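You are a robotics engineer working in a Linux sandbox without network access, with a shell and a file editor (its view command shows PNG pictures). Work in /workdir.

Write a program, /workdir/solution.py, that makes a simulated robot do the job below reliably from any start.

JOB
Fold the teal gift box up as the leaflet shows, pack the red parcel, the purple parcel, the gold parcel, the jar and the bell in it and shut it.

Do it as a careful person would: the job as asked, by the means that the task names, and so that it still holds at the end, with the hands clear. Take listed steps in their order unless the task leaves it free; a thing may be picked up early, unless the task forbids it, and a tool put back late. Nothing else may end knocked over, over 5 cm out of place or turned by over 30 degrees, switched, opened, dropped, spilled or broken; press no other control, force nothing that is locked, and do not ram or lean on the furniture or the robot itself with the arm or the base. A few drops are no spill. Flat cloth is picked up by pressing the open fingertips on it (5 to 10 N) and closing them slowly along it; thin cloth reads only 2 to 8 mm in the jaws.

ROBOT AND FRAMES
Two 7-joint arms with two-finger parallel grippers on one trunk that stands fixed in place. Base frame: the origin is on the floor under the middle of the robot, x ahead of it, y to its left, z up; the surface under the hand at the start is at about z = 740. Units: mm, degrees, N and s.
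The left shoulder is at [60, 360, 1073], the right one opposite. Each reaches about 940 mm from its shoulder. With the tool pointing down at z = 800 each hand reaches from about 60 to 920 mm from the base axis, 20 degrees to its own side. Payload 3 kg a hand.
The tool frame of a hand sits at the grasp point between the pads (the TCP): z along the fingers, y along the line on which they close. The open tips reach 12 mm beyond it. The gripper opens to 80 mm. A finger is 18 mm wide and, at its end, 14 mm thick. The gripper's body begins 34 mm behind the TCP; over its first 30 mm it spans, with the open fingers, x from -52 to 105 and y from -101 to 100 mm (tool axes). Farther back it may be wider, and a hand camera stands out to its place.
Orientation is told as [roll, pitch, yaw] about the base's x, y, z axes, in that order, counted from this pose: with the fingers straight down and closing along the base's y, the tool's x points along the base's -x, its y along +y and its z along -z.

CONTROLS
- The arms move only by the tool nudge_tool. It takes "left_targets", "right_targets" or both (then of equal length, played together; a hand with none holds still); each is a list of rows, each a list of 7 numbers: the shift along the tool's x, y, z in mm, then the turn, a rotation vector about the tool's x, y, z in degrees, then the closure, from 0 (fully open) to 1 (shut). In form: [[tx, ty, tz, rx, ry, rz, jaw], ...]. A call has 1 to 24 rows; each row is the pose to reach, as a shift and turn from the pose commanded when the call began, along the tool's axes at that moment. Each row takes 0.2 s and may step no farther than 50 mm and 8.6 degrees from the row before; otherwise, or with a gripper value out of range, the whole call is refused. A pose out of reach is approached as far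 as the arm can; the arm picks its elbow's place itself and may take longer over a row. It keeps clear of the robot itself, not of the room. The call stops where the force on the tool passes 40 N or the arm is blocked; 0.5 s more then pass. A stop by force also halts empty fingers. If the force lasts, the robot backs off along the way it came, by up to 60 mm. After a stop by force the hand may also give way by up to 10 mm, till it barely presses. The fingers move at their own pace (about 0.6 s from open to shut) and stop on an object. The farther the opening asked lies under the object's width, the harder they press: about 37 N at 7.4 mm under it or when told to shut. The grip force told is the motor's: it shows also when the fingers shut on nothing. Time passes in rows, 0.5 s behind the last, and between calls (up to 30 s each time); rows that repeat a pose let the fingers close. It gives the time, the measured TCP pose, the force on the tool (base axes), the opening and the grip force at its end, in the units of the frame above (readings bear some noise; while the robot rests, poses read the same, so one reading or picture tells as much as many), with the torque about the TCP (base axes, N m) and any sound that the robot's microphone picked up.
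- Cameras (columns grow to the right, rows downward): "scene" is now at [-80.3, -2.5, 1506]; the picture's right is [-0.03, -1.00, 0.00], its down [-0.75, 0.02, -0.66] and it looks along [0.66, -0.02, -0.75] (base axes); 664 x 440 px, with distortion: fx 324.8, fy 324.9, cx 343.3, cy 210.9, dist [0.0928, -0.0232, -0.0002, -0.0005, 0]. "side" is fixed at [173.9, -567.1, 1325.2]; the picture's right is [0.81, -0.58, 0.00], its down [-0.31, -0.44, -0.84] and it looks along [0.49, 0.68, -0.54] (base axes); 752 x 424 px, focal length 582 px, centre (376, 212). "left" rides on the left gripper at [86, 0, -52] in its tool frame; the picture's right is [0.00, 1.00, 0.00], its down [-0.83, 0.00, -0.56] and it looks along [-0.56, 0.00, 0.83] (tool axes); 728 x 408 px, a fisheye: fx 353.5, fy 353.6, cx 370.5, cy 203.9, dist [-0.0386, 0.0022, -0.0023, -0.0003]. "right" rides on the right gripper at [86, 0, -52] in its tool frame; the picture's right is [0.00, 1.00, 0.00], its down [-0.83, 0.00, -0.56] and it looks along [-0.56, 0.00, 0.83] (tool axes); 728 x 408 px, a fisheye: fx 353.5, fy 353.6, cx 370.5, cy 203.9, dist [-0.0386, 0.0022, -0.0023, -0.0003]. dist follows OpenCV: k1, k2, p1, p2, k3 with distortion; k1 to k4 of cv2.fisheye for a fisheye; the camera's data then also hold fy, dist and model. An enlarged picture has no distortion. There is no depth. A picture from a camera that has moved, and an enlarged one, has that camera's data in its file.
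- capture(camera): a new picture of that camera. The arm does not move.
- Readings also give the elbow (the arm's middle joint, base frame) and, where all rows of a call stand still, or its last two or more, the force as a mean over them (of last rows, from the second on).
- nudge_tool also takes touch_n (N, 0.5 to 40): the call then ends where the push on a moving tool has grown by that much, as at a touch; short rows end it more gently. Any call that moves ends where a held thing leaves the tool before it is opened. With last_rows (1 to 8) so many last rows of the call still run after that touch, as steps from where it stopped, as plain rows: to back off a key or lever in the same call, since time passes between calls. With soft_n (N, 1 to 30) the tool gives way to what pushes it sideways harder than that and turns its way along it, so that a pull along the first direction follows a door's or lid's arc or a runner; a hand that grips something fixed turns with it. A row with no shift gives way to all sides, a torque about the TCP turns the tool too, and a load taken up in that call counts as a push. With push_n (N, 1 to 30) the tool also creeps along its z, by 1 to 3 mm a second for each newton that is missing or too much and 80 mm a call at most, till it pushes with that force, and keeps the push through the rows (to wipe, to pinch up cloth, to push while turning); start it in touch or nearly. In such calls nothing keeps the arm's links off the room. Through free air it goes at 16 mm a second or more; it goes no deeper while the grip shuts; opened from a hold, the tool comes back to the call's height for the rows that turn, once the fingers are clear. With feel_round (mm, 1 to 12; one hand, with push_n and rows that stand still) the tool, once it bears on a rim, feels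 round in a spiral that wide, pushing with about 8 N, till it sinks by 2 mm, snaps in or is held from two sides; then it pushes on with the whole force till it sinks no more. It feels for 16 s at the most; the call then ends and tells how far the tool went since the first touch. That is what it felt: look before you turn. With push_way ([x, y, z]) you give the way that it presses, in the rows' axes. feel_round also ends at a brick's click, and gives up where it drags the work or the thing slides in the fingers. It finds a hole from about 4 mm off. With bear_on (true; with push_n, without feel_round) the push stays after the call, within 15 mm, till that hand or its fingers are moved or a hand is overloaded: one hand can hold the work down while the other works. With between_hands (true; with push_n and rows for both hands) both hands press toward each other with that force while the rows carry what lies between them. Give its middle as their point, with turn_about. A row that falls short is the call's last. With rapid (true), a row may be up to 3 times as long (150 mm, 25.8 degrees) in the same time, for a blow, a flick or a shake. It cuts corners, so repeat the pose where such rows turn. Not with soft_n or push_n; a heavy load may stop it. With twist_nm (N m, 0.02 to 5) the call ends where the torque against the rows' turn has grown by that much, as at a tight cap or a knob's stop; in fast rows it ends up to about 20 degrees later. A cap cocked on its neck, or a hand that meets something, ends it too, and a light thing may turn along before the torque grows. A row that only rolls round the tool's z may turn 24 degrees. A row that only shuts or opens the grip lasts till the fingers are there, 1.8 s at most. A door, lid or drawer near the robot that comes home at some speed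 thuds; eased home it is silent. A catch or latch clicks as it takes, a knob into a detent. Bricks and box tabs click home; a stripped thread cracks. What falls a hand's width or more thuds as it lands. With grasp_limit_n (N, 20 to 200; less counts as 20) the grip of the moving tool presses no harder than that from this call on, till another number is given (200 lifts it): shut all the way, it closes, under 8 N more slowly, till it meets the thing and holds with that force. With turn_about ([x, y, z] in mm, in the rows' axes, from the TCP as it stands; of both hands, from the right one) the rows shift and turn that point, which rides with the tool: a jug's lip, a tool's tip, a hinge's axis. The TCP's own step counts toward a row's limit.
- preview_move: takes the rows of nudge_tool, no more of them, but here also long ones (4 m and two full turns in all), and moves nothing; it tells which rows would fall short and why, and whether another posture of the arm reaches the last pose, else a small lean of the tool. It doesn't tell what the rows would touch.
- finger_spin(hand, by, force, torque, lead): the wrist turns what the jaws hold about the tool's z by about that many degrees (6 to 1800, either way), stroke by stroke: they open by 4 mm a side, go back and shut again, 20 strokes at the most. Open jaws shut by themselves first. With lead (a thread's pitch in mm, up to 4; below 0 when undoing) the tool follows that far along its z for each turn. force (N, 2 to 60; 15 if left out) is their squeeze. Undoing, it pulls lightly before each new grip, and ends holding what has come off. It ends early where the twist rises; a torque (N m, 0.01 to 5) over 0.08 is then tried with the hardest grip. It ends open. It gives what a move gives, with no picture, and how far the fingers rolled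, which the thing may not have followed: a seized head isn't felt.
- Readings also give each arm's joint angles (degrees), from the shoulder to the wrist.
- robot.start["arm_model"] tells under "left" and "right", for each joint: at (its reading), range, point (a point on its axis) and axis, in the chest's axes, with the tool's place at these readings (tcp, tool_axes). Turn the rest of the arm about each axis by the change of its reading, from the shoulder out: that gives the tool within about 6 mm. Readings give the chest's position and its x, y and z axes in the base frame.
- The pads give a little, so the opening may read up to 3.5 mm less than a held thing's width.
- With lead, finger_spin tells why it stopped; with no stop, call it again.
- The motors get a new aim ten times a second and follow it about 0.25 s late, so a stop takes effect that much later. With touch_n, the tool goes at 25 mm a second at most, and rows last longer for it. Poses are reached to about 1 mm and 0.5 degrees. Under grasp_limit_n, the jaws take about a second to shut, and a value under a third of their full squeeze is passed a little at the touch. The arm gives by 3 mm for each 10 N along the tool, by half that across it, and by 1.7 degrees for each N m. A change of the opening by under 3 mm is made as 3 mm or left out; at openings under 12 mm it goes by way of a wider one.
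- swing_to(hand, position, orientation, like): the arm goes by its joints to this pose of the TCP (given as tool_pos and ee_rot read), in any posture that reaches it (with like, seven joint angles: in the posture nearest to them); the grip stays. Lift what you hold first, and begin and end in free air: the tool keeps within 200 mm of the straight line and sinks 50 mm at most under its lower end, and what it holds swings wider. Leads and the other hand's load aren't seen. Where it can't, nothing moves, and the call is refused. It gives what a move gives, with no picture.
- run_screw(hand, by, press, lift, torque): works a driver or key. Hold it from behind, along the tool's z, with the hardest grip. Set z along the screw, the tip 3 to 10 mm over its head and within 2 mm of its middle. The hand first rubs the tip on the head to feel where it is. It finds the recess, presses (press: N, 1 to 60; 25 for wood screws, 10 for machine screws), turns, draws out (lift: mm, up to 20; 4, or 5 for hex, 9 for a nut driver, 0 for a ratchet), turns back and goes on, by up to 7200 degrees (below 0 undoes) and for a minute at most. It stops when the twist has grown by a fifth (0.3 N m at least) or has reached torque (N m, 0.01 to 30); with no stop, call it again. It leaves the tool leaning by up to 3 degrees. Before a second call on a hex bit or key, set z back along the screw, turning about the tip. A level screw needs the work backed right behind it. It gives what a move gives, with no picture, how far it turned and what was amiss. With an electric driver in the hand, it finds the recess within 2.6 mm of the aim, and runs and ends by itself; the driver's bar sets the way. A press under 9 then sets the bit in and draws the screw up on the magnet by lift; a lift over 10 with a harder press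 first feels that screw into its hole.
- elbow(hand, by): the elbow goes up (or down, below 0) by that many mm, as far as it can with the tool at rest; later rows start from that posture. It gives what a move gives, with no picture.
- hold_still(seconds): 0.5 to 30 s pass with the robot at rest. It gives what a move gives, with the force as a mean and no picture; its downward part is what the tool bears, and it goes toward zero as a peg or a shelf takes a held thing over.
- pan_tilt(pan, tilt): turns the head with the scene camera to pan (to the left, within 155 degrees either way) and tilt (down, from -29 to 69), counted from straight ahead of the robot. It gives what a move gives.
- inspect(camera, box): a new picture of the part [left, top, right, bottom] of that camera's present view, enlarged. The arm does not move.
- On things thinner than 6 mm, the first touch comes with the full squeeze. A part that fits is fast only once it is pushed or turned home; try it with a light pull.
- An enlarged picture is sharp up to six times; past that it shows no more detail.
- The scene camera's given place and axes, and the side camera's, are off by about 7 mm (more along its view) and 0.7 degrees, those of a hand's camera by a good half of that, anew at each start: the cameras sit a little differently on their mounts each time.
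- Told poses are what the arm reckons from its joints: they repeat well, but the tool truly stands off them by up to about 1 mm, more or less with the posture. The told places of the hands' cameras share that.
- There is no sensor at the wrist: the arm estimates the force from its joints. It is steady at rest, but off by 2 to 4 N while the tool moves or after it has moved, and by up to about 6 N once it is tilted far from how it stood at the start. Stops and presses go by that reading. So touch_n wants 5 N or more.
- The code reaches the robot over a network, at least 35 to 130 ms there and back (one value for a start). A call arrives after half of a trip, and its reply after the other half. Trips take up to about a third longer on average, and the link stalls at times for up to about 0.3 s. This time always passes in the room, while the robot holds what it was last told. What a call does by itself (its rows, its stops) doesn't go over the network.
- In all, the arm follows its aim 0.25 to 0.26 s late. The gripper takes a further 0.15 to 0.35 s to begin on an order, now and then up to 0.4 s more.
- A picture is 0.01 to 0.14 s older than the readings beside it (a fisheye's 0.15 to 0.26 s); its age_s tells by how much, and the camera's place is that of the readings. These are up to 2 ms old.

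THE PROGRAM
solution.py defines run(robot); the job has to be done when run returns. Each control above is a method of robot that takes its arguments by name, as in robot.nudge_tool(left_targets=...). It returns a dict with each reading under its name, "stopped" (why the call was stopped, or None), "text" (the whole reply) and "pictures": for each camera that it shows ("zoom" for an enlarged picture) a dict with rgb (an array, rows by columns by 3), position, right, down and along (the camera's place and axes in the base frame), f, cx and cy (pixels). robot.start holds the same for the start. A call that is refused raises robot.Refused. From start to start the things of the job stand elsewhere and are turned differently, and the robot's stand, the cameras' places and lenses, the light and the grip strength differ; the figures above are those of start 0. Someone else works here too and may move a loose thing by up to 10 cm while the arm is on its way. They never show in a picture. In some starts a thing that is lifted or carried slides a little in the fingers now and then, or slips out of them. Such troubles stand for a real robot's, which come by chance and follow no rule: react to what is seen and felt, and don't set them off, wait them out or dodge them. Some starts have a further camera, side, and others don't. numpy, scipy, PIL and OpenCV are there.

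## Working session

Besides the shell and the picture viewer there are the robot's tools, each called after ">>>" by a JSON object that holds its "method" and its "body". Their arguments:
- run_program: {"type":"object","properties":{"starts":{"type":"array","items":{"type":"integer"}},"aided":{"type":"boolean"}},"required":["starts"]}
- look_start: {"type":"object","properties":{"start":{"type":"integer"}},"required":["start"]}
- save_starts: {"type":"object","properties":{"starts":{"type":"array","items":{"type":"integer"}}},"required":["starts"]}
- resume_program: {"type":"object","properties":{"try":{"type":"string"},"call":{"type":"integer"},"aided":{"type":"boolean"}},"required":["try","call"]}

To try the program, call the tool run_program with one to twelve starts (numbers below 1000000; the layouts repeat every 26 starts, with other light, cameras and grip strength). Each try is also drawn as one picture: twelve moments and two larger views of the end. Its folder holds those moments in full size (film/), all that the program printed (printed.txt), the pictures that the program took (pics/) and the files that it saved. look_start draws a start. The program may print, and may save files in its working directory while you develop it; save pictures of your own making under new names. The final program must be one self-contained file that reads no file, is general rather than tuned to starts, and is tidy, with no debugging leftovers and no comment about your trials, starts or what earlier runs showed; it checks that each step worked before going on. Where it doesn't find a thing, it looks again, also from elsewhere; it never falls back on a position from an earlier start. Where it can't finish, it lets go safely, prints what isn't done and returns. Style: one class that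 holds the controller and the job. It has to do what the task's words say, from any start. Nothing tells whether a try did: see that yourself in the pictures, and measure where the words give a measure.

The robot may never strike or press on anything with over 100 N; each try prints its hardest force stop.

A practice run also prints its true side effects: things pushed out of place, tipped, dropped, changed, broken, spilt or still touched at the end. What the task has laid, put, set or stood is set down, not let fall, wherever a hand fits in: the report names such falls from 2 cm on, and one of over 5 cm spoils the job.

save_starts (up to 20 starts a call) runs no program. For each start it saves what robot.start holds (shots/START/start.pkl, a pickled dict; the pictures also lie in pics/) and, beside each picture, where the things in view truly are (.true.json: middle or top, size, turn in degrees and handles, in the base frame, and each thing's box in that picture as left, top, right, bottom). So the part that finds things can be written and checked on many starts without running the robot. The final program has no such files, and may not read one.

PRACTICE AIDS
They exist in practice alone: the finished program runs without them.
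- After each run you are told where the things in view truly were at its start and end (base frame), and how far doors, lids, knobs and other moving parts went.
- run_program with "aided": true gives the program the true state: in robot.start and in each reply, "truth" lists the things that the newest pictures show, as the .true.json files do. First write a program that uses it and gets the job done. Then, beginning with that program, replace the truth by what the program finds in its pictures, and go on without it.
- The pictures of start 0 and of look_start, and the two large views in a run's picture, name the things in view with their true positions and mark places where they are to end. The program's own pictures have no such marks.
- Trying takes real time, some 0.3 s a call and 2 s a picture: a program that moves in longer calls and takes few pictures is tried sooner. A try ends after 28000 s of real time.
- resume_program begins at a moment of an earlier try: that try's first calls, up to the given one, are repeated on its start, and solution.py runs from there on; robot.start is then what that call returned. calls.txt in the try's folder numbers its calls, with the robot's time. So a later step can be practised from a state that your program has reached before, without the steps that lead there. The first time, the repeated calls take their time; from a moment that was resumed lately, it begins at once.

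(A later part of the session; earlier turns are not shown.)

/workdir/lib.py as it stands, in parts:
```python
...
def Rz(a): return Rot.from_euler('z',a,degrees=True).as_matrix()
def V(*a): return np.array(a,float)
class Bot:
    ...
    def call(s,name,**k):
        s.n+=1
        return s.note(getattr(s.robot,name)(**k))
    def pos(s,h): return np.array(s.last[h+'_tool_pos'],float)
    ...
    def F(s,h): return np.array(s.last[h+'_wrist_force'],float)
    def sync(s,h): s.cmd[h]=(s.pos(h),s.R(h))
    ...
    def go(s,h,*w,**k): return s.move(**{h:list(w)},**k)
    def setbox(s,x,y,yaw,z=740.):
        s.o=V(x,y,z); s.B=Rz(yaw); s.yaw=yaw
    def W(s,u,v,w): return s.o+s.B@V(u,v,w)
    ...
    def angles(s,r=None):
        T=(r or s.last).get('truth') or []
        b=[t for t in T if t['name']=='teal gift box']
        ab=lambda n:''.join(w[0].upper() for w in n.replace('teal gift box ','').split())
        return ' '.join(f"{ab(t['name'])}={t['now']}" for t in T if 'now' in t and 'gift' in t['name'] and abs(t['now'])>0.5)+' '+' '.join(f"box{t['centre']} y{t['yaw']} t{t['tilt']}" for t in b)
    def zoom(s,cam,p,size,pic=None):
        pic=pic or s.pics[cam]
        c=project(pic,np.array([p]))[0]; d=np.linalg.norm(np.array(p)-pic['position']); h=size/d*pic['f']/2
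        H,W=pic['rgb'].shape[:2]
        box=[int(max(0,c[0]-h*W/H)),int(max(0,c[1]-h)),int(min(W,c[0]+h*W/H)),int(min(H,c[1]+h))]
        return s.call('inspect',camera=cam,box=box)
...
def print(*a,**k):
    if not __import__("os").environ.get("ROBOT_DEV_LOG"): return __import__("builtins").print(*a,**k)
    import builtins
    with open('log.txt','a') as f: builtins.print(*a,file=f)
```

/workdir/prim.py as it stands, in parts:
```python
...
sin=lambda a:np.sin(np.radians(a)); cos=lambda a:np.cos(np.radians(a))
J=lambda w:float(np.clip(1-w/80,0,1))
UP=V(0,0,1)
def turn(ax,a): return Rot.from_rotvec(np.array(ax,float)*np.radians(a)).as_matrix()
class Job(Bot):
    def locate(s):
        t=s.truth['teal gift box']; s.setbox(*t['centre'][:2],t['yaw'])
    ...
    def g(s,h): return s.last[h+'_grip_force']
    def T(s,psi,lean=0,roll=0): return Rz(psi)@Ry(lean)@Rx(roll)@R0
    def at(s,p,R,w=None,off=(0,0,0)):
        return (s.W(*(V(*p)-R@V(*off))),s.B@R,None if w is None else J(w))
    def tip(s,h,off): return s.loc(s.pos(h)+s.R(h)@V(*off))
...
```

View /workdir/view/all.png

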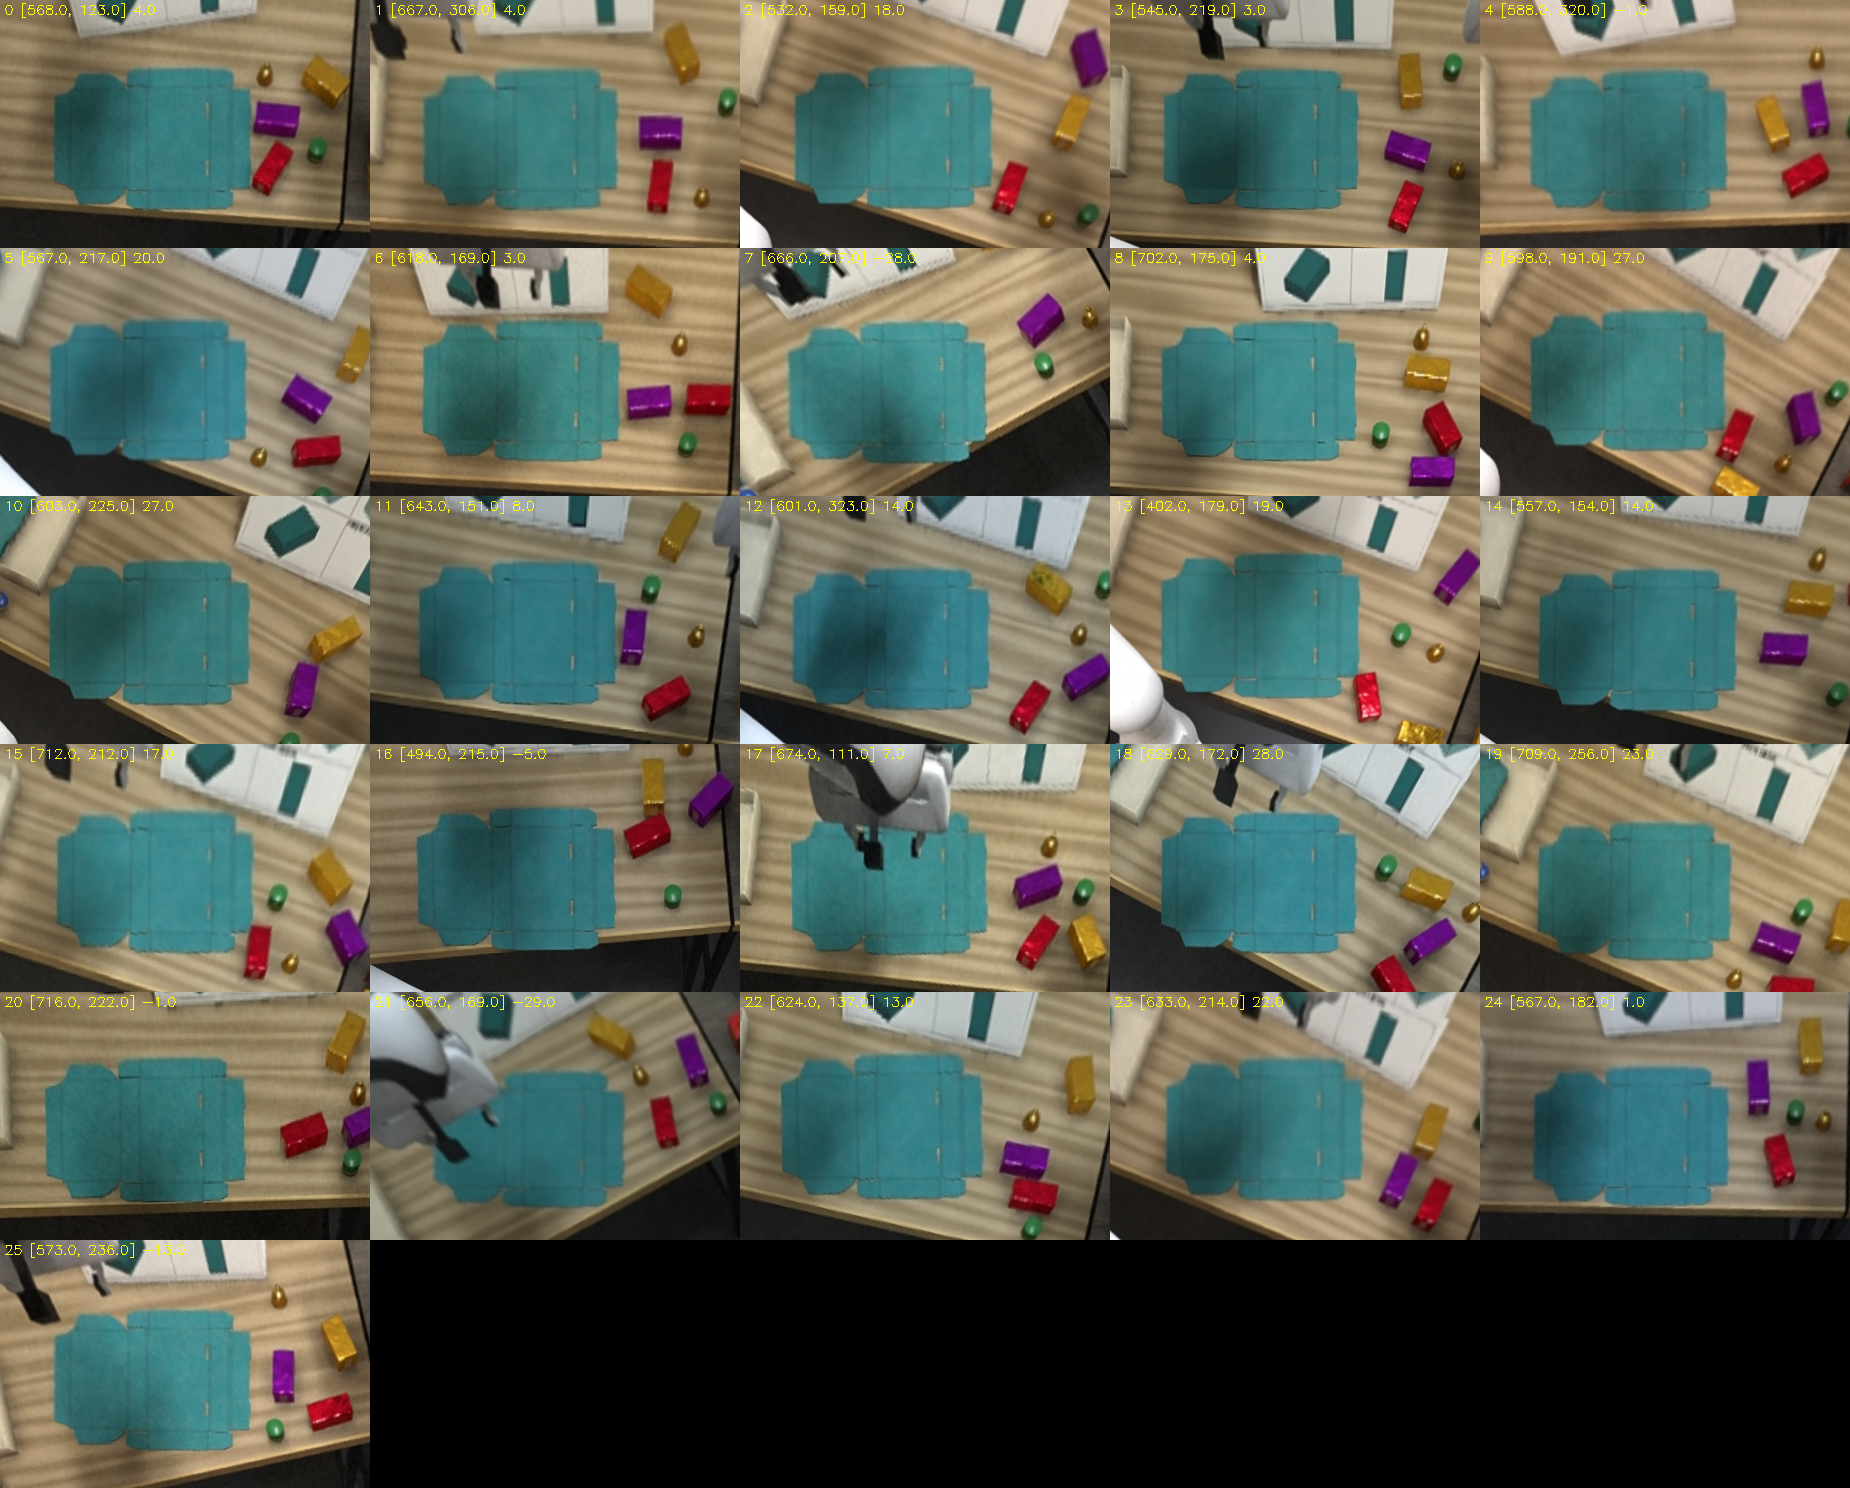

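```bash
cd /workdir; cat > fold.py <<'E'
from prim import *
L=44.5
class Job2(Job):
    def wd(s,h): return s.last[h+'_gripper_width']
    def move(s,**k):
        r=super().move(**k)
        if 'short' in r['text']:
            print('  SHORT',[l for l in r['text'].split('\n') if 'short' in l][0][:200])
            for h in ('left','right'):
                if k.get(h) and np.linalg.norm(s.pos(h)-s.cmd[h][0])>12: s.sync(h)
        return r
    def look(s,p=(0,0,20),size=260,cam='side'):
        if not hasattr(s,'pics'): s.pics=pickle.load(open('/workdir/shots/0/start.pkl','rb'))['pictures']
        s.zoom(cam,s.W(*p),size)
    def rock(s,h,sg,D=9,P=24):
        H=V(sg*121.5,0,0); e=V(sg,0,0); ax=np.cross(UP,e); R1=s.T(-90); sy=np.sign(R1[:,1]@e)
        def inner(z,w,phi,wc): return s.at(H-e*D+UP*z,turn(ax,-phi)@R1,wc,(0,-sy*(w/2+9),12))
        def show(t): print('  ',t,s.tip(h,(0,sy*s.wd(h)/2,12)),s.tip(h,(0,-sy*(s.wd(h)/2+9),12)),f"{np.degrees(np.arcsin(sy*s.R(h)[2,1])):.1f} F{s.B.T@s.F(h)} w{s.wd(h)} g{s.g(h)}",s.angles())
        w=L+3+D-9
        s.go(h,*[inner(z,w,-2,w) for z in (70,30,12,7,5,3.5,2,0,-2)]); show('touch')
        zt=s.tip(h,(0,-sy*(w/2+9),12))[2]; k=np.clip(s.F(h)[2]/(zt+2),1.8,3); zi=zt-P/k
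        wc=w-3.2
        s.go(h,inner(zi,w,-2,w),inner(zi,w,-2,wc),step=3); show(f'press k{k:.1f}')
        for i in range(4):
            if s.g(h)>11: break
            wc-=3.2; s.go(h,(None,None,J(wc))); show('sq')
        w=s.wd(h)+2
        s.go(h,*[inner(zi,w,phi,wc) for phi in (2,6,10,14,18,22,22,22,22,22)]); show('rocked'); ok=s.g(h)>3
        s.go(h,inner(zi,w,14,wc),inner(zi,w,7,wc),inner(3,w,6,w+6),inner(6,w,6,w+6),inner(12,w,6,w+6),inner(70,w,0,w+6)); show('rel')
        return ok
    def sides(s,a0=12,top=142,w=50):
        def push(sg,a,out=0):
            c=min(5,1.75/sin(min(a,90)))-out
            if a<90: r,z=L*cos(a)+1.5*sin(a),max(3,1.5+L*sin(a)-1.5*cos(a)-7-a/45)
            else: r,z=(L-9)*cos(a)+1.5*sin(a),1.5+(L-9)*sin(a)-1.5*cos(a)
            if a>90: z-=c*sin(a-90); c*=cos(a-90)
            R=turn((0,sg,0),2)@s.T(-90*sg,-10*min(1,max(0,a-a0)/50))
            return s.at((sg*(121.5+r-c),sg*50,z),R,w,(0,w/2*np.sign(R[0,1]*sg),12))
        up=lambda p,dz:(p[0]+UP*dz,*p[1:])
        both=lambda f:s.move(left=f(1),right=f(-1))
        both(lambda sg:[up(push(sg,a0,11),dz) for dz in (90,25,8,2,0)]); s.show('down')
        both(lambda sg:[push(sg,a0,5),push(sg,a0,2),*[push(sg,a) for a in (a0,a0+3,a0+7,a0+12,30,38,46)]]); s.show('45')
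        both(lambda sg:[push(sg,a) for a in np.linspace(55,top,10)]); s.show('top')
        s.call('hold_still',seconds=5); s.show('held')
        both(lambda sg:[push(sg,120),push(sg,100),push(sg,80,3),push(sg,70,6),up(push(sg,70,6),70)]); s.show('rel')
    def pinch(s,h,sg,v,lean,psi):
        R=s.T(psi,lean); P=lambda u,z,w:s.at((sg*u,v,z),R,w,(0,0,12))
        s.go(h,P(126,100,36),P(126,28,36),P(122,28,36),P(122,28,0)); s.show('pinch',[h])
    def unpinch(s,h):
        p,R=s.cmd[h]; s.go(h,(p,R,J(36)),(p+UP*75,))
    def ear(s,h,su,sv,psi0,top=150,r=38,out=6,dwell=4):
        way=su*sv
        def P(a,back=0,z=27):
            d=V(-su*sin(a),sv*cos(a),0); m=V(su*cos(a),sv*sin(a),0)
            R=s.T(psi0+way*(a*.5-7.5)); mm=Rz(way*(a*.5-7.5+45))@V(su,0,0)
            off=V(-8.5*np.sign(R[:,0]@mm),-12*np.sign(R[:,1]@mm),12)
            return s.at(V(su*(121.5+out),sv*71,z)+d*r+m*(1.5+back),R,0,off)
        s.go(h,P(0,8,100),P(0,8),*[P(a) for a in np.linspace(5,top,11)]); s.show('ear',[h])
        s.call('hold_still',seconds=dwell)
        s.go(h,P(top-17),P(top-34),P(top-51),P(top-68,3),P(top-68,3,100)); s.show('rel',[h])
E
cat > solution.py <<'E'
import sys,os
sys.path.insert(0,'/workdir')
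os.environ["ROBOT_DEV_LOG"]="1"
from fold import *
def run(robot):
    b=Job2(robot); b.locate()
    b.move(left=[b.at((-140,0,120),b.T(-90),48)],right=[b.at((-140,-330,200),b.T(90),50)],turn=20,step=100,rapid=True)
    for sg in (-1,1):
        for i in range(3):
            b.locate()
            if b.rock('left',sg): break
    b.locate(); b.sides()
    b.locate(); b.move(left=[b.at((140,-100,120),b.T(-90),0)],right=[b.at((-126,-35,112),b.T(90,-15),36)])
    b.pinch('right',-1,-35,-15,90); b.locate()
    b.ear('left',1,-1,-75); b.ear('left',1,1,-120); b.ear('left',-1,1,-60,out=0)
    b.locate(); b.go('left',b.at((126,25,112),b.T(-90,-15),36)); b.pinch('left',1,25,-15,-90); b.unpinch('right'); b.locate()
    b.ear('right',-1,-1,45)
    b.look()
E
```

```text
(no output)
```

>>> {"method": "run_program", "body": {"starts": [0], "aided": true}}

```text
start 0: the program ran to its end; ended at 100 s after 35 calls; force stops 1, the hardest at 40 N; side effects: wish box right side is still touched; picture: runs/026_start0/film.png
truly, at the start (base frame, mm): teal gift box middle [568.0, 123.0, 741.0], turned 4.0 degrees; red parcel middle [501.0, -100.0, 757.0], turned 152.0 degrees; teal gift box inside top [568.0, 125.0, 743.0], turned 4.0 degrees; purple parcel middle [614.0, -102.0, 757.0], turned -93.0 degrees; gold parcel middle [708.0, -207.0, 757.0], turned -125.0 degrees; jar middle [551.0, -200.0, 756.0], turned 7.0 degrees; bell middle [725.0, -69.0, 757.0], turned 180.0 degrees; teal gift box right back ear middle [705.0, 229.0, 741.0], turned to 0.0 degrees (shut 90.0, open 0.0); red saddle middle [598.0, -345.0, 760.0], turned -5.0 degrees; teal gift box back wall middle [561.0, 220.0, 741.0], turned to -0.0 degrees (shut 90.0, open 0.0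); teal gift box right lid wing middle [688.0, 323.0, 741.0], turned to 0.0 degrees (shut 90.0, open 0.0); teal gift box lid middle [555.0, 311.0, 741.0], turned to 0.0 degrees (shut 90.0, open 0.0); teal gift box right side middle [712.0, 133.0, 741.0], turned to 0.0 degrees (shut 90.0, open 0.0); wooden elephant middle [714.0, -452.0, 791.0], turned -86.0 degrees; red wheel with axle middle [598.0, -470.0, 768.0], turned -69.0 degrees; yellow seat middle [503.0, -345.0, 751.0], turned 3.0 degrees
truly, at the end (base frame, mm): teal gift box middle [561.0, 126.0, 742.0], turned 15.0 degrees; red parcel middle [505.0, -110.0, 757.0], turned 155.0 degrees; teal gift box inside top [561.0, 128.0, 744.0], turned 15.0 degrees; purple parcel middle [616.0, -104.0, 757.0], turned -93.0 degrees; gold parcel middle [708.0, -207.0, 757.0], turned -125.0 degrees; jar middle [551.0, -200.0, 756.0], turned 7.0 degrees; bell middle [725.0, -69.0, 757.0], turned 180.0 degrees; teal gift box right side middle [679.0, 157.0, 765.0], turned to 89.7 degrees (shut 90.0, open 0.0); teal gift box right back ear middle [636.0, 224.0, 765.0], turned to 77.6 degrees (shut 90.0, open 0.0); teal gift box left front ear middle [478.0, 7.0, 767.0], turned to 35.7 degrees (shut 90.0, open 0.0); teal gift box right front ear middle [671.0, 78.0, 764.0], turned to 83.0 degrees (shut 90.0, open 0.0); teal gift box left side middle [438.0, 93.0, 764.0], turned to 74.8 degrees (shut 90.0, open 0.0); teal gift box front wall middle [586.0, 33.0, 742.0], turned to 0.4 degrees (shut 90.0, open 0.0); teal gift box wall top middle [593.0, 8.0, 742.0], turned to 0.9 degrees (shut 90.0, open 0.0); teal gift box back wall middle [537.0, 220.0, 742.0], turned to -0.6 degrees (shut 90.0, open 0.0); teal gift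 box inner wall middle [599.0, -17.0, 742.0], turned to -0.0 degrees (shut 90.0, open 0.0)
truly, parts that move: teal gift box right back ear turns from 90 (shut) to 0 (open) degrees: 0 at the start, 0 to 136.9 on the way, 77.6 at the end; teal gift box back wall turns from 90 (shut) to 0 (open) degrees: -0 at the start, -0.6 to 0.1 on the way, -0.6 at the end; teal gift box right lid wing turns from 90 (shut) to 0 (open) degrees: 0 at the start, 0 to 0.1 on the way, 0.1 at the end; teal gift box lid turns from 90 (shut) to 0 (open) degrees: 0 at the start, -0.1 to 0 on the way, 0 at the end; teal gift box right side turns from 90 (shut) to 0 (open) degrees: 0 at the start, 0 to 125.5 on the way, 89.7 at the end; teal gift box left side turns from 90 (shut) to 0 (open) degrees: 0 at the start, 0 to 135.4 on the way, 74.8 at the end; teal gift box left back ear turns from 90 (shut) to 0 (open) degrees: 0 at the start, -1.6 to 172 on the way, 100.2 at the end; teal gift box left front ear turns from 90 (shut) to 0 (open) degrees: -0 at the start, -1.5 to 35.7 on the way, 35.7 at the end
```

```bash
cd /workdir; ./p | cut -c1-210
```

```text
/workdir/runs/026_start0
   touch [-168.4    0.6    1. ] [-111.9    0.5    3.6] -2.6 F[-5.1  2.3 18.3] w47.6 g0.0  box[568.0, 123.0, 741.0] y4.0 t0
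   press k3.0 [-166.8    0.3    0.9] [-112.5    0.3    3.6] -2.9 F[-4.2  1.9 21.5] w45.4 g3.4  box[568.0, 123.0, 741.0] y4.0 t0
   sq [-166.2    0.2    0.9] [-112.1    0.3    3.6] -2.8 F[-4.8  1.8 22. ] w45.1 g14.3  box[568.0, 123.0, 741.0] y4.0 t0
   rocked [-161.4   -0.3   21.6] [-112.6   -0.6    3.4] 20.5 F[-2.5  1.3 19.7] w43.1 g7.5 LS=27.4 box[568.0, 123.0, 741.0] y4.0 t0
   rel [-171.1    0.3   69.9] [-109.2    0.6   69.9] -0.0 F[1.  0.9 0.7] w52.9 g0.1 LS=9.3 box[573.0, 125.0, 741.0] y5.0 t0
   touch [170.2  -0.2   1.5] [112.9   0.1   3.9] -2.4 F[-4.8  2.  12.1] w48.4 g3.0  box[573.0, 125.0, 741.0] y5.0 t0
   press k2.1 [168.6  -0.4   1.5] [114.3  -0.1   3.7] -2.4 F[-6.9  3.3 21.1] w45.4 g4.0  box[575.0, 125.0, 741.0] y5.0 t0
   sq [168.   -0.3   1.5] [114.9  -0.2   3.7] -2.4 F[-5.5  1.4 21.2] w44.2 g10.7  box[575.0, 125.0, 741.0] y5.0 t0
   sq [167.7  -0.6   1.8] [117.1  -0.5   4. ] -2.4 F[-5.7  1.8 22.7] w41.7 g14.3  box[575.0, 125.0, 742.0] y5.0 t0
   rocked [162.9  -0.4  22.1] [117.1  -0.7   4.1] 21.5 F[ 3.6  3.8 19.1] w40.3 g9.0 RS=26.7 box[575.0, 125.0, 741.0] y5.0 t0
   rel [168.7   0.4  69.6] [109.3   0.4  69.5] 0.1 F[ 0.   0.3 -0.4] w50.4 g0.1 RS=8.3 box[565.0, 126.0, 742.0] y4.0 t0
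#13 down: l [146.9  50.4  16. ] F[ 1.  -0.1  0.6] w50.4 | r [-146.9  -49.5   15.9] F[ 1.2 -1.2 -0.3] w50.1 || RS=8.3 LS=9.3 box[565.0, 126.0, 742.0] y4.0 t0
#14 45: l [129.6  53.3  38. ] F[ 9.   4.2 -0.3] w51.5 | r [-129.8  -52.    36.1] F[-8.8  0.3 -2.6] w51.2 || LS=31.1 RS=28.3 box[565.0, 125.0, 748.0] y13.0 t1
#15 top: l [70.1 52.2 38.6] F[ 2.3 -1.2  6.3] w50.4 | r [-69.3 -51.2  37.7] F[-3.   1.5  2.2] w50.4 || RS=125.5 LS=135.0 box[562.0, 125.0, 741.0] y16.0 t0
#16 held: l [70.  52.2 38.6] F[ 2.2 -1.1  6.3] w50.7 | r [-69.2 -51.3  37.5] F[-2.5  1.8  1.6] w50.4 || RS=125.5 LS=135.4 LFE=-1.5 LBE=-1.6 box[562.0, 125.0, 741.0] y16.0 t0
#17 rel: l [117.7  51.9 117.1] F[ 0.9 -2.8  0.4] w50.4 | r [-118.1  -52.   117. ] F[-0.7  0.2 -2.6] w50.1 || LS=78.6 RS=72.4 LFE=-1.4 LBE=-1.4 box[562.0, 125.0, 742.0] y15.0 t0
#19 pinch: r [-122.2  -38.    40.1] F[ 0.9  0.2 -2.3] w2.5 || LS=90.1 LFE=-1.3 LBE=-1.4 RS=72.2 box[561.0, 125.0, 742.0] y15.0 t0
#20 ear: l [107.5 -53.9  39.2] F[-0.   0.6  0.4] w0.0 || RFE=144.4 LS=90.0 LFE=-1.3 RS=68.5 LBE=-1.4 box[560.0, 126.0, 742.0] y16.0 t0
#22 rel: l [ 99.6 -92.4 112. ] F[ 1.1 -0.4  0.5] w0.0 || LS=90.1 LFE=-1.3 RFE=83.2 RS=67.9 LBE=-1.4 box[561.0, 125.0, 742.0] y15.0 t0
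#23 ear: l [111.3  52.8  38.7] F[-1.1  1.2  0.5] w0.0 || RBE=136.9 LS=89.7 LFE=-1.3 RS=59.4 RFE=83.1 LBE=-1.4 box[563.0, 121.0, 742.0] y13.0 t0
#25 rel: l [101.9  90.3 112.1] F[-0.3 -0.4  0.3] w0.0 || LS=90.0 LFE=-1.3 RBE=77.7 RS=61.4 LBE=-1.3 box[561.0, 125.0, 742.0] y15.0 t0
#26 ear: l [-104.6   53.8   39.3] F[2.3 3.  1.6] w0.0 || LBE=172.0 LS=90.1 LFE=-1.3 box[559.0, 125.0, 741.0] y16.0 t0
#28 rel: l [-95.4  89.9 112. ] F[-1.6  1.3  0.3] w0.0 || LS=90.1 LFE=-1.3 LBE=100.2 box[561.0, 125.0, 742.0] y15.0 t0
#30 pinch: l [121.9  27.8  40.7] F[ 0.5 -0.7  1.8] w2.5 || RS=89.5 LS=89.9 RBE=77.6 LFE=-1.3 RFE=83.0 LBE=100.2 box[561.0, 125.0, 742.0] y15.0 t0
  stopped: stopped in row 11 (right hand): the force on the tool passed its limit at 40 N (the readings are from after the stop)
#32 ear: r [-136.7 -124.1   51.5] F[ 1.2 -0.4 -0.8] w9.8 || RS=89.6 LFE=-1.1 RBE=77.6 RFE=83.0 LS=75.7 FW=1.1 box[561.0, 127.0, 742.0] y14.0 t0
#34 rel: r [-80.5 -90.7 110.6] F[ 0.8  0.2 -4. ] w0.0 || RS=89.7 RBE=77.6 LFE=35.7 RFE=83.0 LS=74.8 WT=0.9 BW=-0.6 box[562.0, 126.0, 742.0] y15.0 t0
```

```bash
cd /workdir
cat >> fold.py <<'E'
    def hold(s,h,u,v,psi,lean,w=60,depth=8):
        R=s.T(psi,lean); off=(8*np.sign(-lean),0,12)
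        pose=lambda z:s.at((u,v,z),R,w,off)
        s.go(h,pose(100),pose(25),pose(9),pose(5),pose(3),pose(3-depth/2),pose(3-depth)); s.show('hold',[h])
    def rise(s,h,dz=110):
        p,R=s.cmd[h]; s.go(h,(p+V(0,0,12),),(p+V(0,0,dz),))
    def side(s,h,sg,a0=9,top=143,w=50,v=50):
        def push(a,out=0):
            c=min(7,2.6/sin(min(a,90)))-out
            if a<90: r,z=L*cos(a)+1.5*sin(a),max(3,1.5+L*sin(a)-1.5*cos(a)-5-a/22)
            else: r,z=(L-9)*cos(a)+1.5*sin(a),1.5+(L-9)*sin(a)-1.5*cos(a)
            if a>90: z-=c*sin(a-90)/2; c*=cos(a-90)
            R=turn((0,sg,0),2)@s.T(-90,-10*min(1,max(0,a-a0)/50))
            return s.at((sg*(121.5+r-c),v,z),R,w,(0,w/2*np.sign(R[0,1]*sg),12))
        up=lambda p,dz:(p[0]+UP*dz,*p[1:])
        s.go(h,*[up(push(a0,13),dz) for dz in (90,25,8,2,0)],push(a0,7),push(a0,3),*[push(a) for a in (a0,a0+4,a0+9,a0+15,31,38,46)]); s.show('45',[h])
        s.go(h,*[push(a) for a in np.linspace(55,top,10)]); s.show('top',[h])
        s.call('hold_still',seconds=4)
        s.go(h,push(120),push(100),push(80,3),push(70,6),up(push(70,6),70)); s.show('rel',[h])
    def ear(s,h,su,sv,psi0,top=147,r=36,z=26,a0=45,dwell=4,down=4):
        way=su*sv
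        def P(a,z,w): return s.at(V(su*121.5,sv*71,z)+V(-su*sin(a),sv*cos(a),0)*r,s.T(psi0+way*a),w,(0,0,12))
        def Q(z,w): return s.at(V(su*124,sv*(71+r),z),s.T(psi0+way*a0),w,(0,0,12))
        s.go(h,Q(90,40),Q(z,40),P(a0/2,z,40)[:1],P(a0,z,40),P(a0,z,0)); s.show('grip',[h])
        s.go(h,P(a0,z-down,0),*[P(a,z-down,0) for a in np.linspace(a0,top,13)[1:]]); s.show('top',[h])
        s.call('hold_still',seconds=dwell)
        s.go(h,*[P(a,z-down,0) for a in np.linspace(top,90,8)[1:]],P(90,z,0),P(90,z,24),P(90,90,24)); s.show('rel',[h])
E
cat > solution.py <<'E'
import sys,os
sys.path.insert(0,'/workdir')
os.environ["ROBOT_DEV_LOG"]="1"
from fold import *
def run(robot):
    b=Job2(robot); b.locate()
    b.go('left',b.at((150,50,110),b.T(-90),50))
    b.hold('right',-12,-56,90,-8); b.locate()
    b.side('left',1); b.locate(); b.side('left',-1)
    b.rise('right'); b.go('right',b.at((-140,-330,200),b.T(0),50)); b.locate()
    b.go('left',b.at((-124,107,110),b.T(45),40),turn=24,step=150,rapid=True)
    b.ear('left',-1,1,90); b.locate()
    b.ear('left',1,1,-90); b.locate()
    b.ear('left',1,-1,90); b.locate()
    b.ear('left',-1,-1,-90); b.locate()
    b.look()
E
```

```text
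(no output)
```

>>> {"method": "resume_program", "body": {"try": "026_start0", "call": 12, "aided": true}}

```text
start 0: the program ran to its end; ended at 142 s after 34 calls; force stops 0; side effects: none; picture: runs/027_start0/film.png
truly, at the start (base frame, mm): teal gift box middle [568.0, 123.0, 741.0], turned 4.0 degrees; red parcel middle [501.0, -100.0, 757.0], turned 152.0 degrees; teal gift box inside top [568.0, 125.0, 743.0], turned 4.0 degrees; purple parcel middle [614.0, -102.0, 757.0], turned -93.0 degrees; gold parcel middle [708.0, -207.0, 757.0], turned -125.0 degrees; jar middle [551.0, -200.0, 756.0], turned 7.0 degrees; bell middle [725.0, -69.0, 757.0], turned 180.0 degrees; teal gift box right back ear middle [705.0, 229.0, 741.0], turned to 0.0 degrees (shut 90.0, open 0.0); red saddle middle [598.0, -345.0, 760.0], turned -5.0 degrees; teal gift box back wall middle [561.0, 220.0, 741.0], turned to -0.0 degrees (shut 90.0, open 0.0); teal gift box right lid wing middle [688.0, 323.0, 741.0], turned to 0.0 degrees (shut 90.0, open 0.0); teal gift box lid middle [555.0, 311.0, 741.0], turned to 0.0 degrees (shut 90.0, open 0.0); teal gift box right side middle [712.0, 133.0, 741.0], turned to 0.0 degrees (shut 90.0, open 0.0); wooden elephant middle [714.0, -452.0, 791.0], turned -86.0 degrees; red wheel with axle middle [598.0, -470.0, 768.0], turned -69.0 degrees; yellow seat middle [503.0, -345.0, 751.0], turned 3.0 degrees
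truly, at the end (base frame, mm): teal gift box middle [577.0, 162.0, 742.0], turned 5.0 degrees; red parcel middle [494.0, -111.0, 757.0], turned 164.0 degrees; teal gift box inside top [576.0, 164.0, 743.0], turned 5.0 degrees; purple parcel middle [616.0, -130.0, 757.0], turned -88.0 degrees; gold parcel middle [708.0, -207.0, 757.0], turned -125.0 degrees; jar middle [551.0, -200.0, 756.0], turned 7.0 degrees; bell middle [725.0, -69.0, 757.0], turned 180.0 degrees; teal gift box left front ear middle [485.0, 75.0, 769.0], turned to 74.9 degrees (shut 90.0, open 0.0); teal gift box left side middle [451.0, 151.0, 764.0], turned to 79.3 degrees (shut 90.0, open 0.0); teal gift box front wall middle [585.0, 66.0, 742.0], turned to 0.3 degrees (shut 90.0, open 0.0); teal gift box wall top middle [588.0, 40.0, 742.0], turned to 0.1 degrees (shut 90.0, open 0.0); teal gift box inner wall middle [590.0, 15.0, 742.0], turned to 0.1 degrees (shut 90.0, open 0.0); teal gift box left back ear middle [469.0, 229.0, 768.0], turned to 78.2 degrees (shut 90.0, open 0.0); teal gift box right front ear middle [682.0, 93.0, 769.0], turned to 74.4 degrees (shut 90.0, open 0.0); teal gift box back wall middle [568.0, 259.0, 742.0], turned to -0.0 degrees (shut 90.0, open 0.0); teal gift box right side middle [702.0, 174.0, 764.0], turned to 78.4 degrees (shut 90.0, open 0.0)
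truly, parts that move: teal gift box right back ear turns from 90 (shut) to 0 (open) degrees: 0 at the start, -5 to 137.6 on the way, 79.2 at the end; teal gift box back wall turns from 90 (shut) to 0 (open) degrees: -0 at the start, -0.4 to 1.1 on the way, -0 at the end; teal gift box right lid wing turns from 90 (shut) to 0 (open) degrees: 0 at the start, 0 to 0 on the way, 0 at the end; teal gift box lid turns from 90 (shut) to 0 (open) degrees: 0 at the start, -0.1 to 0.1 on the way, 0 at the end; teal gift box right side turns from 90 (shut) to 0 (open) degrees: 0 at the start, 0 to 136.9 on the way, 78.4 at the end; teal gift box left side turns from 90 (shut) to 0 (open) degrees: 0 at the start, 0 to 137.5 on the way, 79.3 at the end; teal gift box left back ear turns from 90 (shut) to 0 (open) degrees: 0 at the start, -6.4 to 136.5 on the way, 78.2 at the end; teal gift box left front ear turns from 90 (shut) to 0 (open) degrees: -0 at the start, -6.4 to 129.9 on the way, 74.9 at the end
```

```bash
cd /workdir; ./p | cut -c1-210
```

```text
/workdir/runs/027_start0
#2 hold: r [-10.8 -49.1  16.6] F[-4.  -1.4 14.8] w59.6 || RS=8.3 LS=9.3 box[566.0, 127.0, 741.0] y4.0 t0
#3 45: l [127.6  52.1  39.6] F[7.3 1.  1.4] w51.2 || RS=41.9 LS=9.3 box[564.0, 127.0, 741.0] y5.0 t0
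#4 top: l [70.6 51.5 40.4] F[ 5.  -0.6  7.7] w50.7 || RBE=-1.9 RS=135.7 RFE=-1.9 LS=9.3 box[564.0, 127.0, 741.0] y5.0 t0
#6 rel: l [115.9  51.9 117.5] F[-0.6  0.   0.5] w50.4 || RBE=-0.8 RS=78.5 LS=9.3 RFE=-0.8 box[564.0, 127.0, 741.0] y5.0 t0
#7 45: l [-127.2   51.5   37.6] F[-4.4 -1.2 -1. ] w50.7 || LS=38.8 RS=78.5 RFE=-0.8 box[568.0, 127.0, 742.0] y4.0 t0
#8 top: l [-69.2  51.1  38.2] F[-5.  -0.1  9. ] w51.0 || LBE=-3.0 LS=136.4 LFE=-3.0 RS=78.5 RFE=-0.8 box[568.0, 127.0, 741.0] y3.0 t0
#10 rel: l [-116.8   52.   117.6] F[1.  0.1 0. ] w50.4 || LBE=-0.6 LS=78.8 LFE=-0.6 RS=78.4 RFE=-0.7 box[568.0, 127.0, 741.0] y4.0 t0
#14 grip: l [-96.   95.7  38.4] F[-0.3 -1.3 -0.9] w2.2 || LBE=47.5 LS=89.1 RBE=-0.8 LFE=-0.6 box[558.0, 117.0, 742.0] y5.0 t0
#16 top: l [-102.2   39.5   35.9] F[ 0.2 -1.5  3.5] w2.2 || LBE=136.4 LS=92.5 LFE=-0.6 box[544.0, 122.0, 741.0] y-5.0 t0
#18 rel: l [-85.2  70.5 102.5] F[-0.1  0.3  0.3] w24.4 || LBE=78.9 LS=79.1 LFE=-0.6 RBE=-0.8 RS=77.9 box[542.0, 115.0, 741.0] y-2.0 t0
#19 grip: l [96.3 95.7 38.3] F[0.2 0.5 1.4] w2.2 || RBE=43.0 RS=88.1 LBE=78.7 RFE=-0.6 box[554.0, 99.0, 742.0] y0.0 t0
#21 top: l [103.3  39.6  37.7] F[ 2.5 -1.   5.9] w2.2 || RBE=137.5 RS=90.1 BW=1.1 RFE=-0.6 LBE=78.7 box[564.0, 108.0, 743.0] y6.0 t1
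#23 rel: l [ 85.8  71.3 101.6] F[ 0.1 -2.2 -0.8] w24.1 || RBE=79.5 RS=78.7 LBE=78.7 RFE=-0.6 LS=78.4 box[564.0, 101.0, 741.0] y4.0 t0
#24 grip: l [ 95.4 -96.3  38.7] F[-0.1  0.5  1.4] w2.2 || RFE=41.4 FW=1.0 RS=89.6 RBE=79.2 box[580.0, 122.0, 742.0] y0.0 t0
#26 top: l [102.7 -41.2  37.4] F[-0.1  1.9  6.7] w2.2 || RFE=129.3 RS=91.6 FW=0.9 RBE=79.2 LS=78.1 LBE=78.3 box[600.0, 119.0, 742.0] y-13.0 t0
#28 rel: l [ 85.4 -71.2 102.3] F[ 1.  -0.2 -1.2] w24.1 || RFE=74.7 FW=0.8 RS=78.9 RBE=79.2 LS=78.0 box[601.0, 129.0, 741.0] y-10.0 t0
#29 grip: l [-96.  -96.7  38.7] F[-1.4 -0.2  1.6] w2.5 || LFE=35.2 FW=0.9 LS=90.5 LBE=78.3 RFE=74.4 box[587.0, 155.0, 742.0] y-1.0 t0
#31 top: l [-101.4  -41.1   37.8] F[-0.1  3.   7.1] w2.5 || LFE=129.8 LS=92.2 FW=1.0 LBE=78.3 RFE=74.4 RS=78.4 box[577.0, 158.0, 741.0] y6.0 t0
#33 rel: l [-85.8 -71.1 102.2] F[ 0.4  0.2 -0.7] w23.5 || LFE=74.9 LS=79.3 LBE=78.2 RFE=74.4 RS=78.4 box[577.0, 162.0, 742.0] y5.0 t0
```

```bash
cd /workdir; tail -2 runs/027_start0/calls.txt; cat >> fold.py <<'E'
    def front(s,u=-38):
        s.pinch('left',1,20,-15,-90); s.locate()
        p0,R=s.cmd['left']; E=V(0,-1,0); ax=np.cross(UP,E)
        def B(a,c,tilt,zmin=4,w=80):
            z=1.5+95*sin(a)-1.5*cos(a)-5-a/20; Rr=turn(ax,-tilt)@s.T(0)
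            return s.at((u,-74-95*cos(a)-1.5*sin(a)+c,max(z,zmin)),Rr,w,(0,w/2*np.sign(Rr[:,1]@E),12))
        up=lambda p,dz:(p[0]+UP*dz,*p[1:])
        s.move(left=[(p0+UP*30,)]*5,right=[up(B(5,-8,-7),dz) for dz in (90,25,8,2,0)]); s.show('down')
        s.go('right',B(5,-3,-7),B(5,2,-7),B(5,6,-7),B(9,6,-5),B(13,6,-3)); s.show('edge')
        s.move(left=[(p0+UP*20,),(p0+UP*10,),(p0-UP*1,)],right=[B(17,6,0),B(21,6,0),B(26,5,0)]); s.show('26')
        s.go('right',*[B(a,4,0) for a in np.linspace(33,95,10)]); s.show('95'); s.look()
        s.call('hold_still',seconds=2)
        s.go('right',B(80,0,0),B(65,0,0),B(50,-4,0),up(B(50,-4,0),45)); s.show('rel')
    def roll(s,u=-38,w=44):
        Rr=s.T(0); sy=np.sign(Rr[1,1])
        def A(v,z,wc=w,back=0): return s.at((u,v,z),Rr,wc,(0,sy*(w/2+back),12))
        def up(a,c=0): return A(-74-87*cos(a)-1.5*sin(a)+c,1.5+87*sin(a)-1.5*cos(a),back=10)
        s.go('right',A(-160,130,back=10),A(-160,62,back=10),*[up(a) for a in (50,60,70,80,90)]); s.show('up')
        def over(t):   # t: angle of the inner wall past upright
            top=min(t,90)*0.8 if t<110 else 72+min(18,(t-110)*.6)
            hv,hz=-74+7*sin(top),46.5+7*cos(top)
            if t<90: return A(hv+37*sin(t)-1.5*cos(t),hz+37*cos(t)+1.5*sin(t),back=10)
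            return A(hv+27*sin(t)-1.5*cos(t),hz+27*cos(t)+1.5*sin(t))
        for ts in ((10,20,30,40,50),(60,70,80,89),(98,106,114),(122,130,136)):
            s.go('right',*[over(t) for t in ts]); s.show(f'over {ts[-1]}')
        s.look()
        for wc,z in ((32,22),(20,19),(0,18)):
            s.go('right',s.at((u,-70.5,z),Rr,wc,(0,0,12))); s.show(f'w{wc} g{s.g("right")}')
        s.look()
E
cat > solution.py <<'E'
import sys,os
sys.path.insert(0,'/workdir')
os.environ["ROBOT_DEV_LOG"]="1"
from fold import *
def run(robot):
    b=Job2(robot); b.setbox(577,162,5)
    b.go('left',b.at((126,20,112),b.T(-90,-15),36),turn=24,step=150,rapid=True)
    b.front(); b.roll()
E
```

```text
45 142.2 s nudge_tool
46 142.3 s inspect
```

>>> {"method": "resume_program", "body": {"try": "027_start0", "call": 45, "aided": true}}

```text
start 0: the program ran to its end; ended at 171 s after 19 calls; force stops 0; side effects: wish box right side is still touched; picture: runs/028_start0/film.png
truly, at the start (base frame, mm): teal gift box middle [568.0, 123.0, 741.0], turned 4.0 degrees; red parcel middle [501.0, -100.0, 757.0], turned 152.0 degrees; teal gift box inside top [568.0, 125.0, 743.0], turned 4.0 degrees; purple parcel middle [614.0, -102.0, 757.0], turned -93.0 degrees; gold parcel middle [708.0, -207.0, 757.0], turned -125.0 degrees; jar middle [551.0, -200.0, 756.0], turned 7.0 degrees; bell middle [725.0, -69.0, 757.0], turned 180.0 degrees; teal gift box right back ear middle [705.0, 229.0, 741.0], turned to 0.0 degrees (shut 90.0, open 0.0); red saddle middle [598.0, -345.0, 760.0], turned -5.0 degrees; teal gift box back wall middle [561.0, 220.0, 741.0], turned to -0.0 degrees (shut 90.0, open 0.0); teal gift box right lid wing middle [688.0, 323.0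, 741.0], turned to 0.0 degrees (shut 90.0, open 0.0); teal gift box lid middle [555.0, 311.0, 741.0], turned to 0.0 degrees (shut 90.0, open 0.0); teal gift box right side middle [712.0, 133.0, 741.0], turned to 0.0 degrees (shut 90.0, open 0.0); wooden elephant middle [714.0, -452.0, 791.0], turned -86.0 degrees; red wheel with axle middle [598.0, -470.0, 768.0], turned -69.0 degrees; yellow seat middle [503.0, -345.0, 751.0], turned 3.0 degrees
truly, at the end (base frame, mm): teal gift box middle [578.0, 164.0, 741.0], turned 5.0 degrees; red parcel middle [494.0, -111.0, 757.0], turned 164.0 degrees; teal gift box inside top [578.0, 166.0, 743.0], turned 5.0 degrees; purple parcel middle [616.0, -130.0, 757.0], turned -88.0 degrees; gold parcel middle [708.0, -207.0, 757.0], turned -125.0 degrees; jar middle [551.0, -200.0, 756.0], turned 7.0 degrees; bell middle [725.0, -69.0, 757.0], turned 180.0 degrees; teal gift box right side middle [700.0, 174.0, 764.0], turned to 90.0 degrees (shut 90.0, open 0.0); teal gift box front wall middle [587.0, 68.0, 743.0], turned to 4.0 degrees (shut 90.0, open 0.0); teal gift box left front ear middle [487.0, 78.0, 769.0], turned to 74.7 degrees (shut 90.0, open 0.0); teal gift box right back ear middle [668.0, 247.0, 764.0], turned to 78.9 degrees (shut 90.0, open 0.0); teal gift box wall top middle [589.0, 42.0, 745.0], turned to 4.7 degrees (shut 90.0, open 0.0); teal gift box inner wall middle [591.0, 17.0, 749.0], turned to -1.3 degrees (shut 90.0, open 0.0); teal gift box right front ear middle [679.0, 94.0, 764.0], turned to 74.8 degrees (shut 90.0, open 0.0); teal gift box left side middle [453.0, 154.0, 764.0], turned to 79.0 degrees (shut 90.0, open 0.0); teal gift box back wall middle [570.0, 260.0, 741.0], turned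 to 0.0 degrees (shut 90.0, open 0.0)
truly, parts that move: teal gift box right back ear turns from 90 (shut) to 0 (open) degrees: 0 at the start, -5 to 137.6 on the way, 78.9 at the end; teal gift box back wall turns from 90 (shut) to 0 (open) degrees: -0 at the start, -0.5 to 1.1 on the way, 0 at the end; teal gift box right lid wing turns from 90 (shut) to 0 (open) degrees: 0 at the start, 0 to 0.2 on the way, 0.2 at the end; teal gift box lid turns from 90 (shut) to 0 (open) degrees: 0 at the start, 0 to 0.1 on the way, -0 at the end; teal gift box right side turns from 90 (shut) to 0 (open) degrees: 0 at the start, 0 to 136.9 on the way, 90 at the end; teal gift box right front ear turns from 90 (shut) to 0 (open) degrees: 0 at the start, -5.1 to 129.6 on the way, 74.8 at the end; teal gift box front wall turns from 90 (shut) to 0 (open) degrees: 0.1 at the start, -0.1 to 12.9 on the way, 4 at the end; teal gift box wall top turns from 90 (shut) to 0 (open) degrees: -0 at the start, -0 to 11.3 on the way, 4.7 at the end
```

```bash
cd /workdir; ./p | cut -c1-250; ./m 1 '*zoom' 3 600
```

```text
/workdir/runs/028_start0
#2 pinch: l [123.   21.   41.1] F[ 1.7 -2.5  0.7] w2.5 || RS=90.0 RBE=78.9 RFE=74.4 box[578.0, 164.0, 741.0] y5.0 t0
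#3 down: l [122.   19.5  69.4] F[1.  1.9 0.4] w2.5 | r [ -38.5 -138.3   21.2] F[1.3 0.6 0.1] w80.1 || RS=83.6 RBE=78.9 LFE=74.8 RFE=74.4 BW=0.8 LS=79.0 box[579.0, 164.0, 756.0] y5.0 t6
#4 edge: l [123.4  22.8  70. ] F[4.6 5.4 2.1] w2.5 | r [ -39.  -123.7   29. ] F[-4.7 -4.7 -2.8] w80.1 || RS=84.4 WT=1.9 IW=1.5 FW=4.3 RBE=78.9 LFE=74.8 RFE=74.4 LS=79.0 box[581.0, 169.0, 757.0] y4.0 t6
#5 26: l [122.9  21.1  41. ] F[2.6 2.6 5. ] w2.5 | r [ -40.  -117.    46.1] F[-1.  -4.2 -4.5] w80.1 || RS=89.0 IW=9.7 WT=11.3 FW=12.9 RBE=78.9 LFE=74.8 RFE=74.7 LS=79.0 box[578.0, 167.0, 742.0] y4.0 t0
  SHORT right hand out of reach, approached as far as the arm can: row 8 (row 8: the arm would meet the other arm; short by 10.0 mm and 0.0 degrees)
#6 95: l [122.3  19.8  41. ] F[-0.1  0.4  5.5] w2.5 | r [-38.6 -55.3  96.9] F[ 0.2  1.4 -2.9] w80.1 || RS=89.9 RBE=78.9 LFE=74.8 RFE=74.8 FW=4.0 WT=4.7 LS=79.0 IW=-1.3 box[578.0, 164.0, 741.0] y5.0 t0
  SHORT right hand out of reach, approached as far as the arm can: row 1 (row 1: the arm would meet the other arm; short by 4.0 mm and 0.0 degrees)
#9 rel: l [122.4  19.8  41. ] F[-0.2  0.6  5.9] w2.5 | r [-38.7 -55.3  97. ] F[ 0.2  1.4 -2.9] w80.1 || RS=89.9 RBE=78.9 LFE=74.7 RFE=74.8 FW=4.0 WT=4.7 LS=79.0 IW=-1.3 box[578.0, 164.0, 741.0] y5.0 t0
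#10 up: l [122.3  19.8  41. ] F[-0.1  0.   5.8] w2.5 | r [ -37.5 -107.8  100.5] F[ 0.8 -1.6 -2.2] w44.0 || RS=89.9 RBE=78.9 LFE=74.7 RFE=74.8 WT=4.7 FW=4.0 IW=-1.3 LS=79.0 box[578.0, 164.0, 741.0] y5.0 t0
#11 over 50: l [122.3  19.8  41. ] F[-0.7  0.5  6.4] w2.5 | r [-38.1 -75.2  89. ] F[ 0.7  0.6 -2.2] w44.0 || RS=89.9 RBE=78.9 LFE=74.7 FW=4.0 RFE=74.8 WT=4.7 IW=-1.3 LS=79.0 box[578.0, 164.0, 741.0] y5.0 t0
#12 over 89: l [122.3  19.8  41. ] F[-0.2  0.4  5.9] w2.5 | r [-38.3 -62.4  62.4] F[ 1.8  0.5 -0.9] w44.0 || RS=89.9 RBE=78.9 LFE=74.7 FW=4.0 WT=4.7 RFE=74.8 IW=-1.3 LS=79.0 box[578.0, 164.0, 741.0] y5.0 t0
#13 over 114: l [122.3  19.8  41. ] F[-0.1  0.6  5.9] w2.5 | r [-38.2 -64.7  50.5] F[ 0.7  0.6 -0.8] w44.0 || RS=89.9 RBE=78.9 LFE=74.7 FW=4.0 WT=4.7 IW=-1.3 RFE=74.8 LS=79.0 box[578.0, 164.0, 741.0] y5.0 t0
#14 over 136: l [122.3  19.8  41. ] F[0.1 0.4 4.8] w2.5 | r [-37.7 -69.7  40.3] F[ 1.1 -0.3 -1. ] w44.0 || RS=90.0 FW=4.0 LFE=74.7 RBE=78.9 WT=4.7 IW=-1.3 RFE=74.8 LS=79.0 box[578.0, 164.0, 741.0] y5.0 t0
#16 w32 g0.0: l [122.3  19.8  40.9] F[-0.2  0.4  5.7] w2.5 | r [-38.  -70.4  34.2] F[ 0.1 -0.1 -2. ] w31.9 || RS=90.0 FW=4.0 LFE=74.7 RBE=78.9 WT=4.7 IW=-1.3 RFE=74.8 LS=79.0 box[578.0, 164.0, 741.0] y5.0 t0
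#17 w20 g0.1: l [122.3  19.8  40.9] F[0.1 0.6 5.8] w2.5 | r [-38.1 -70.2  30.9] F[ 1.4 -0.6 -0.4] w19.9 || RS=90.0 FW=4.0 LFE=74.7 RBE=78.9 WT=4.7 IW=-1.3 RFE=74.8 LS=79.0 box[578.0, 164.0, 741.0] y5.0 t0
#18 w0 g28.6: l [122.4  19.8  40.9] F[-0.2  0.2  5.5] w2.5 | r [-38.1 -70.2  29.9] F[ 0.9 -1.1 -1.1] w0.0 || RS=90.0 FW=4.0 LFE=74.7 RBE=78.9 WT=4.7 IW=-1.3 RFE=74.8 LS=79.0 box[578.0, 164.0, 741.0] y5.0 t0
/workdir/runs/028_start0 3
```

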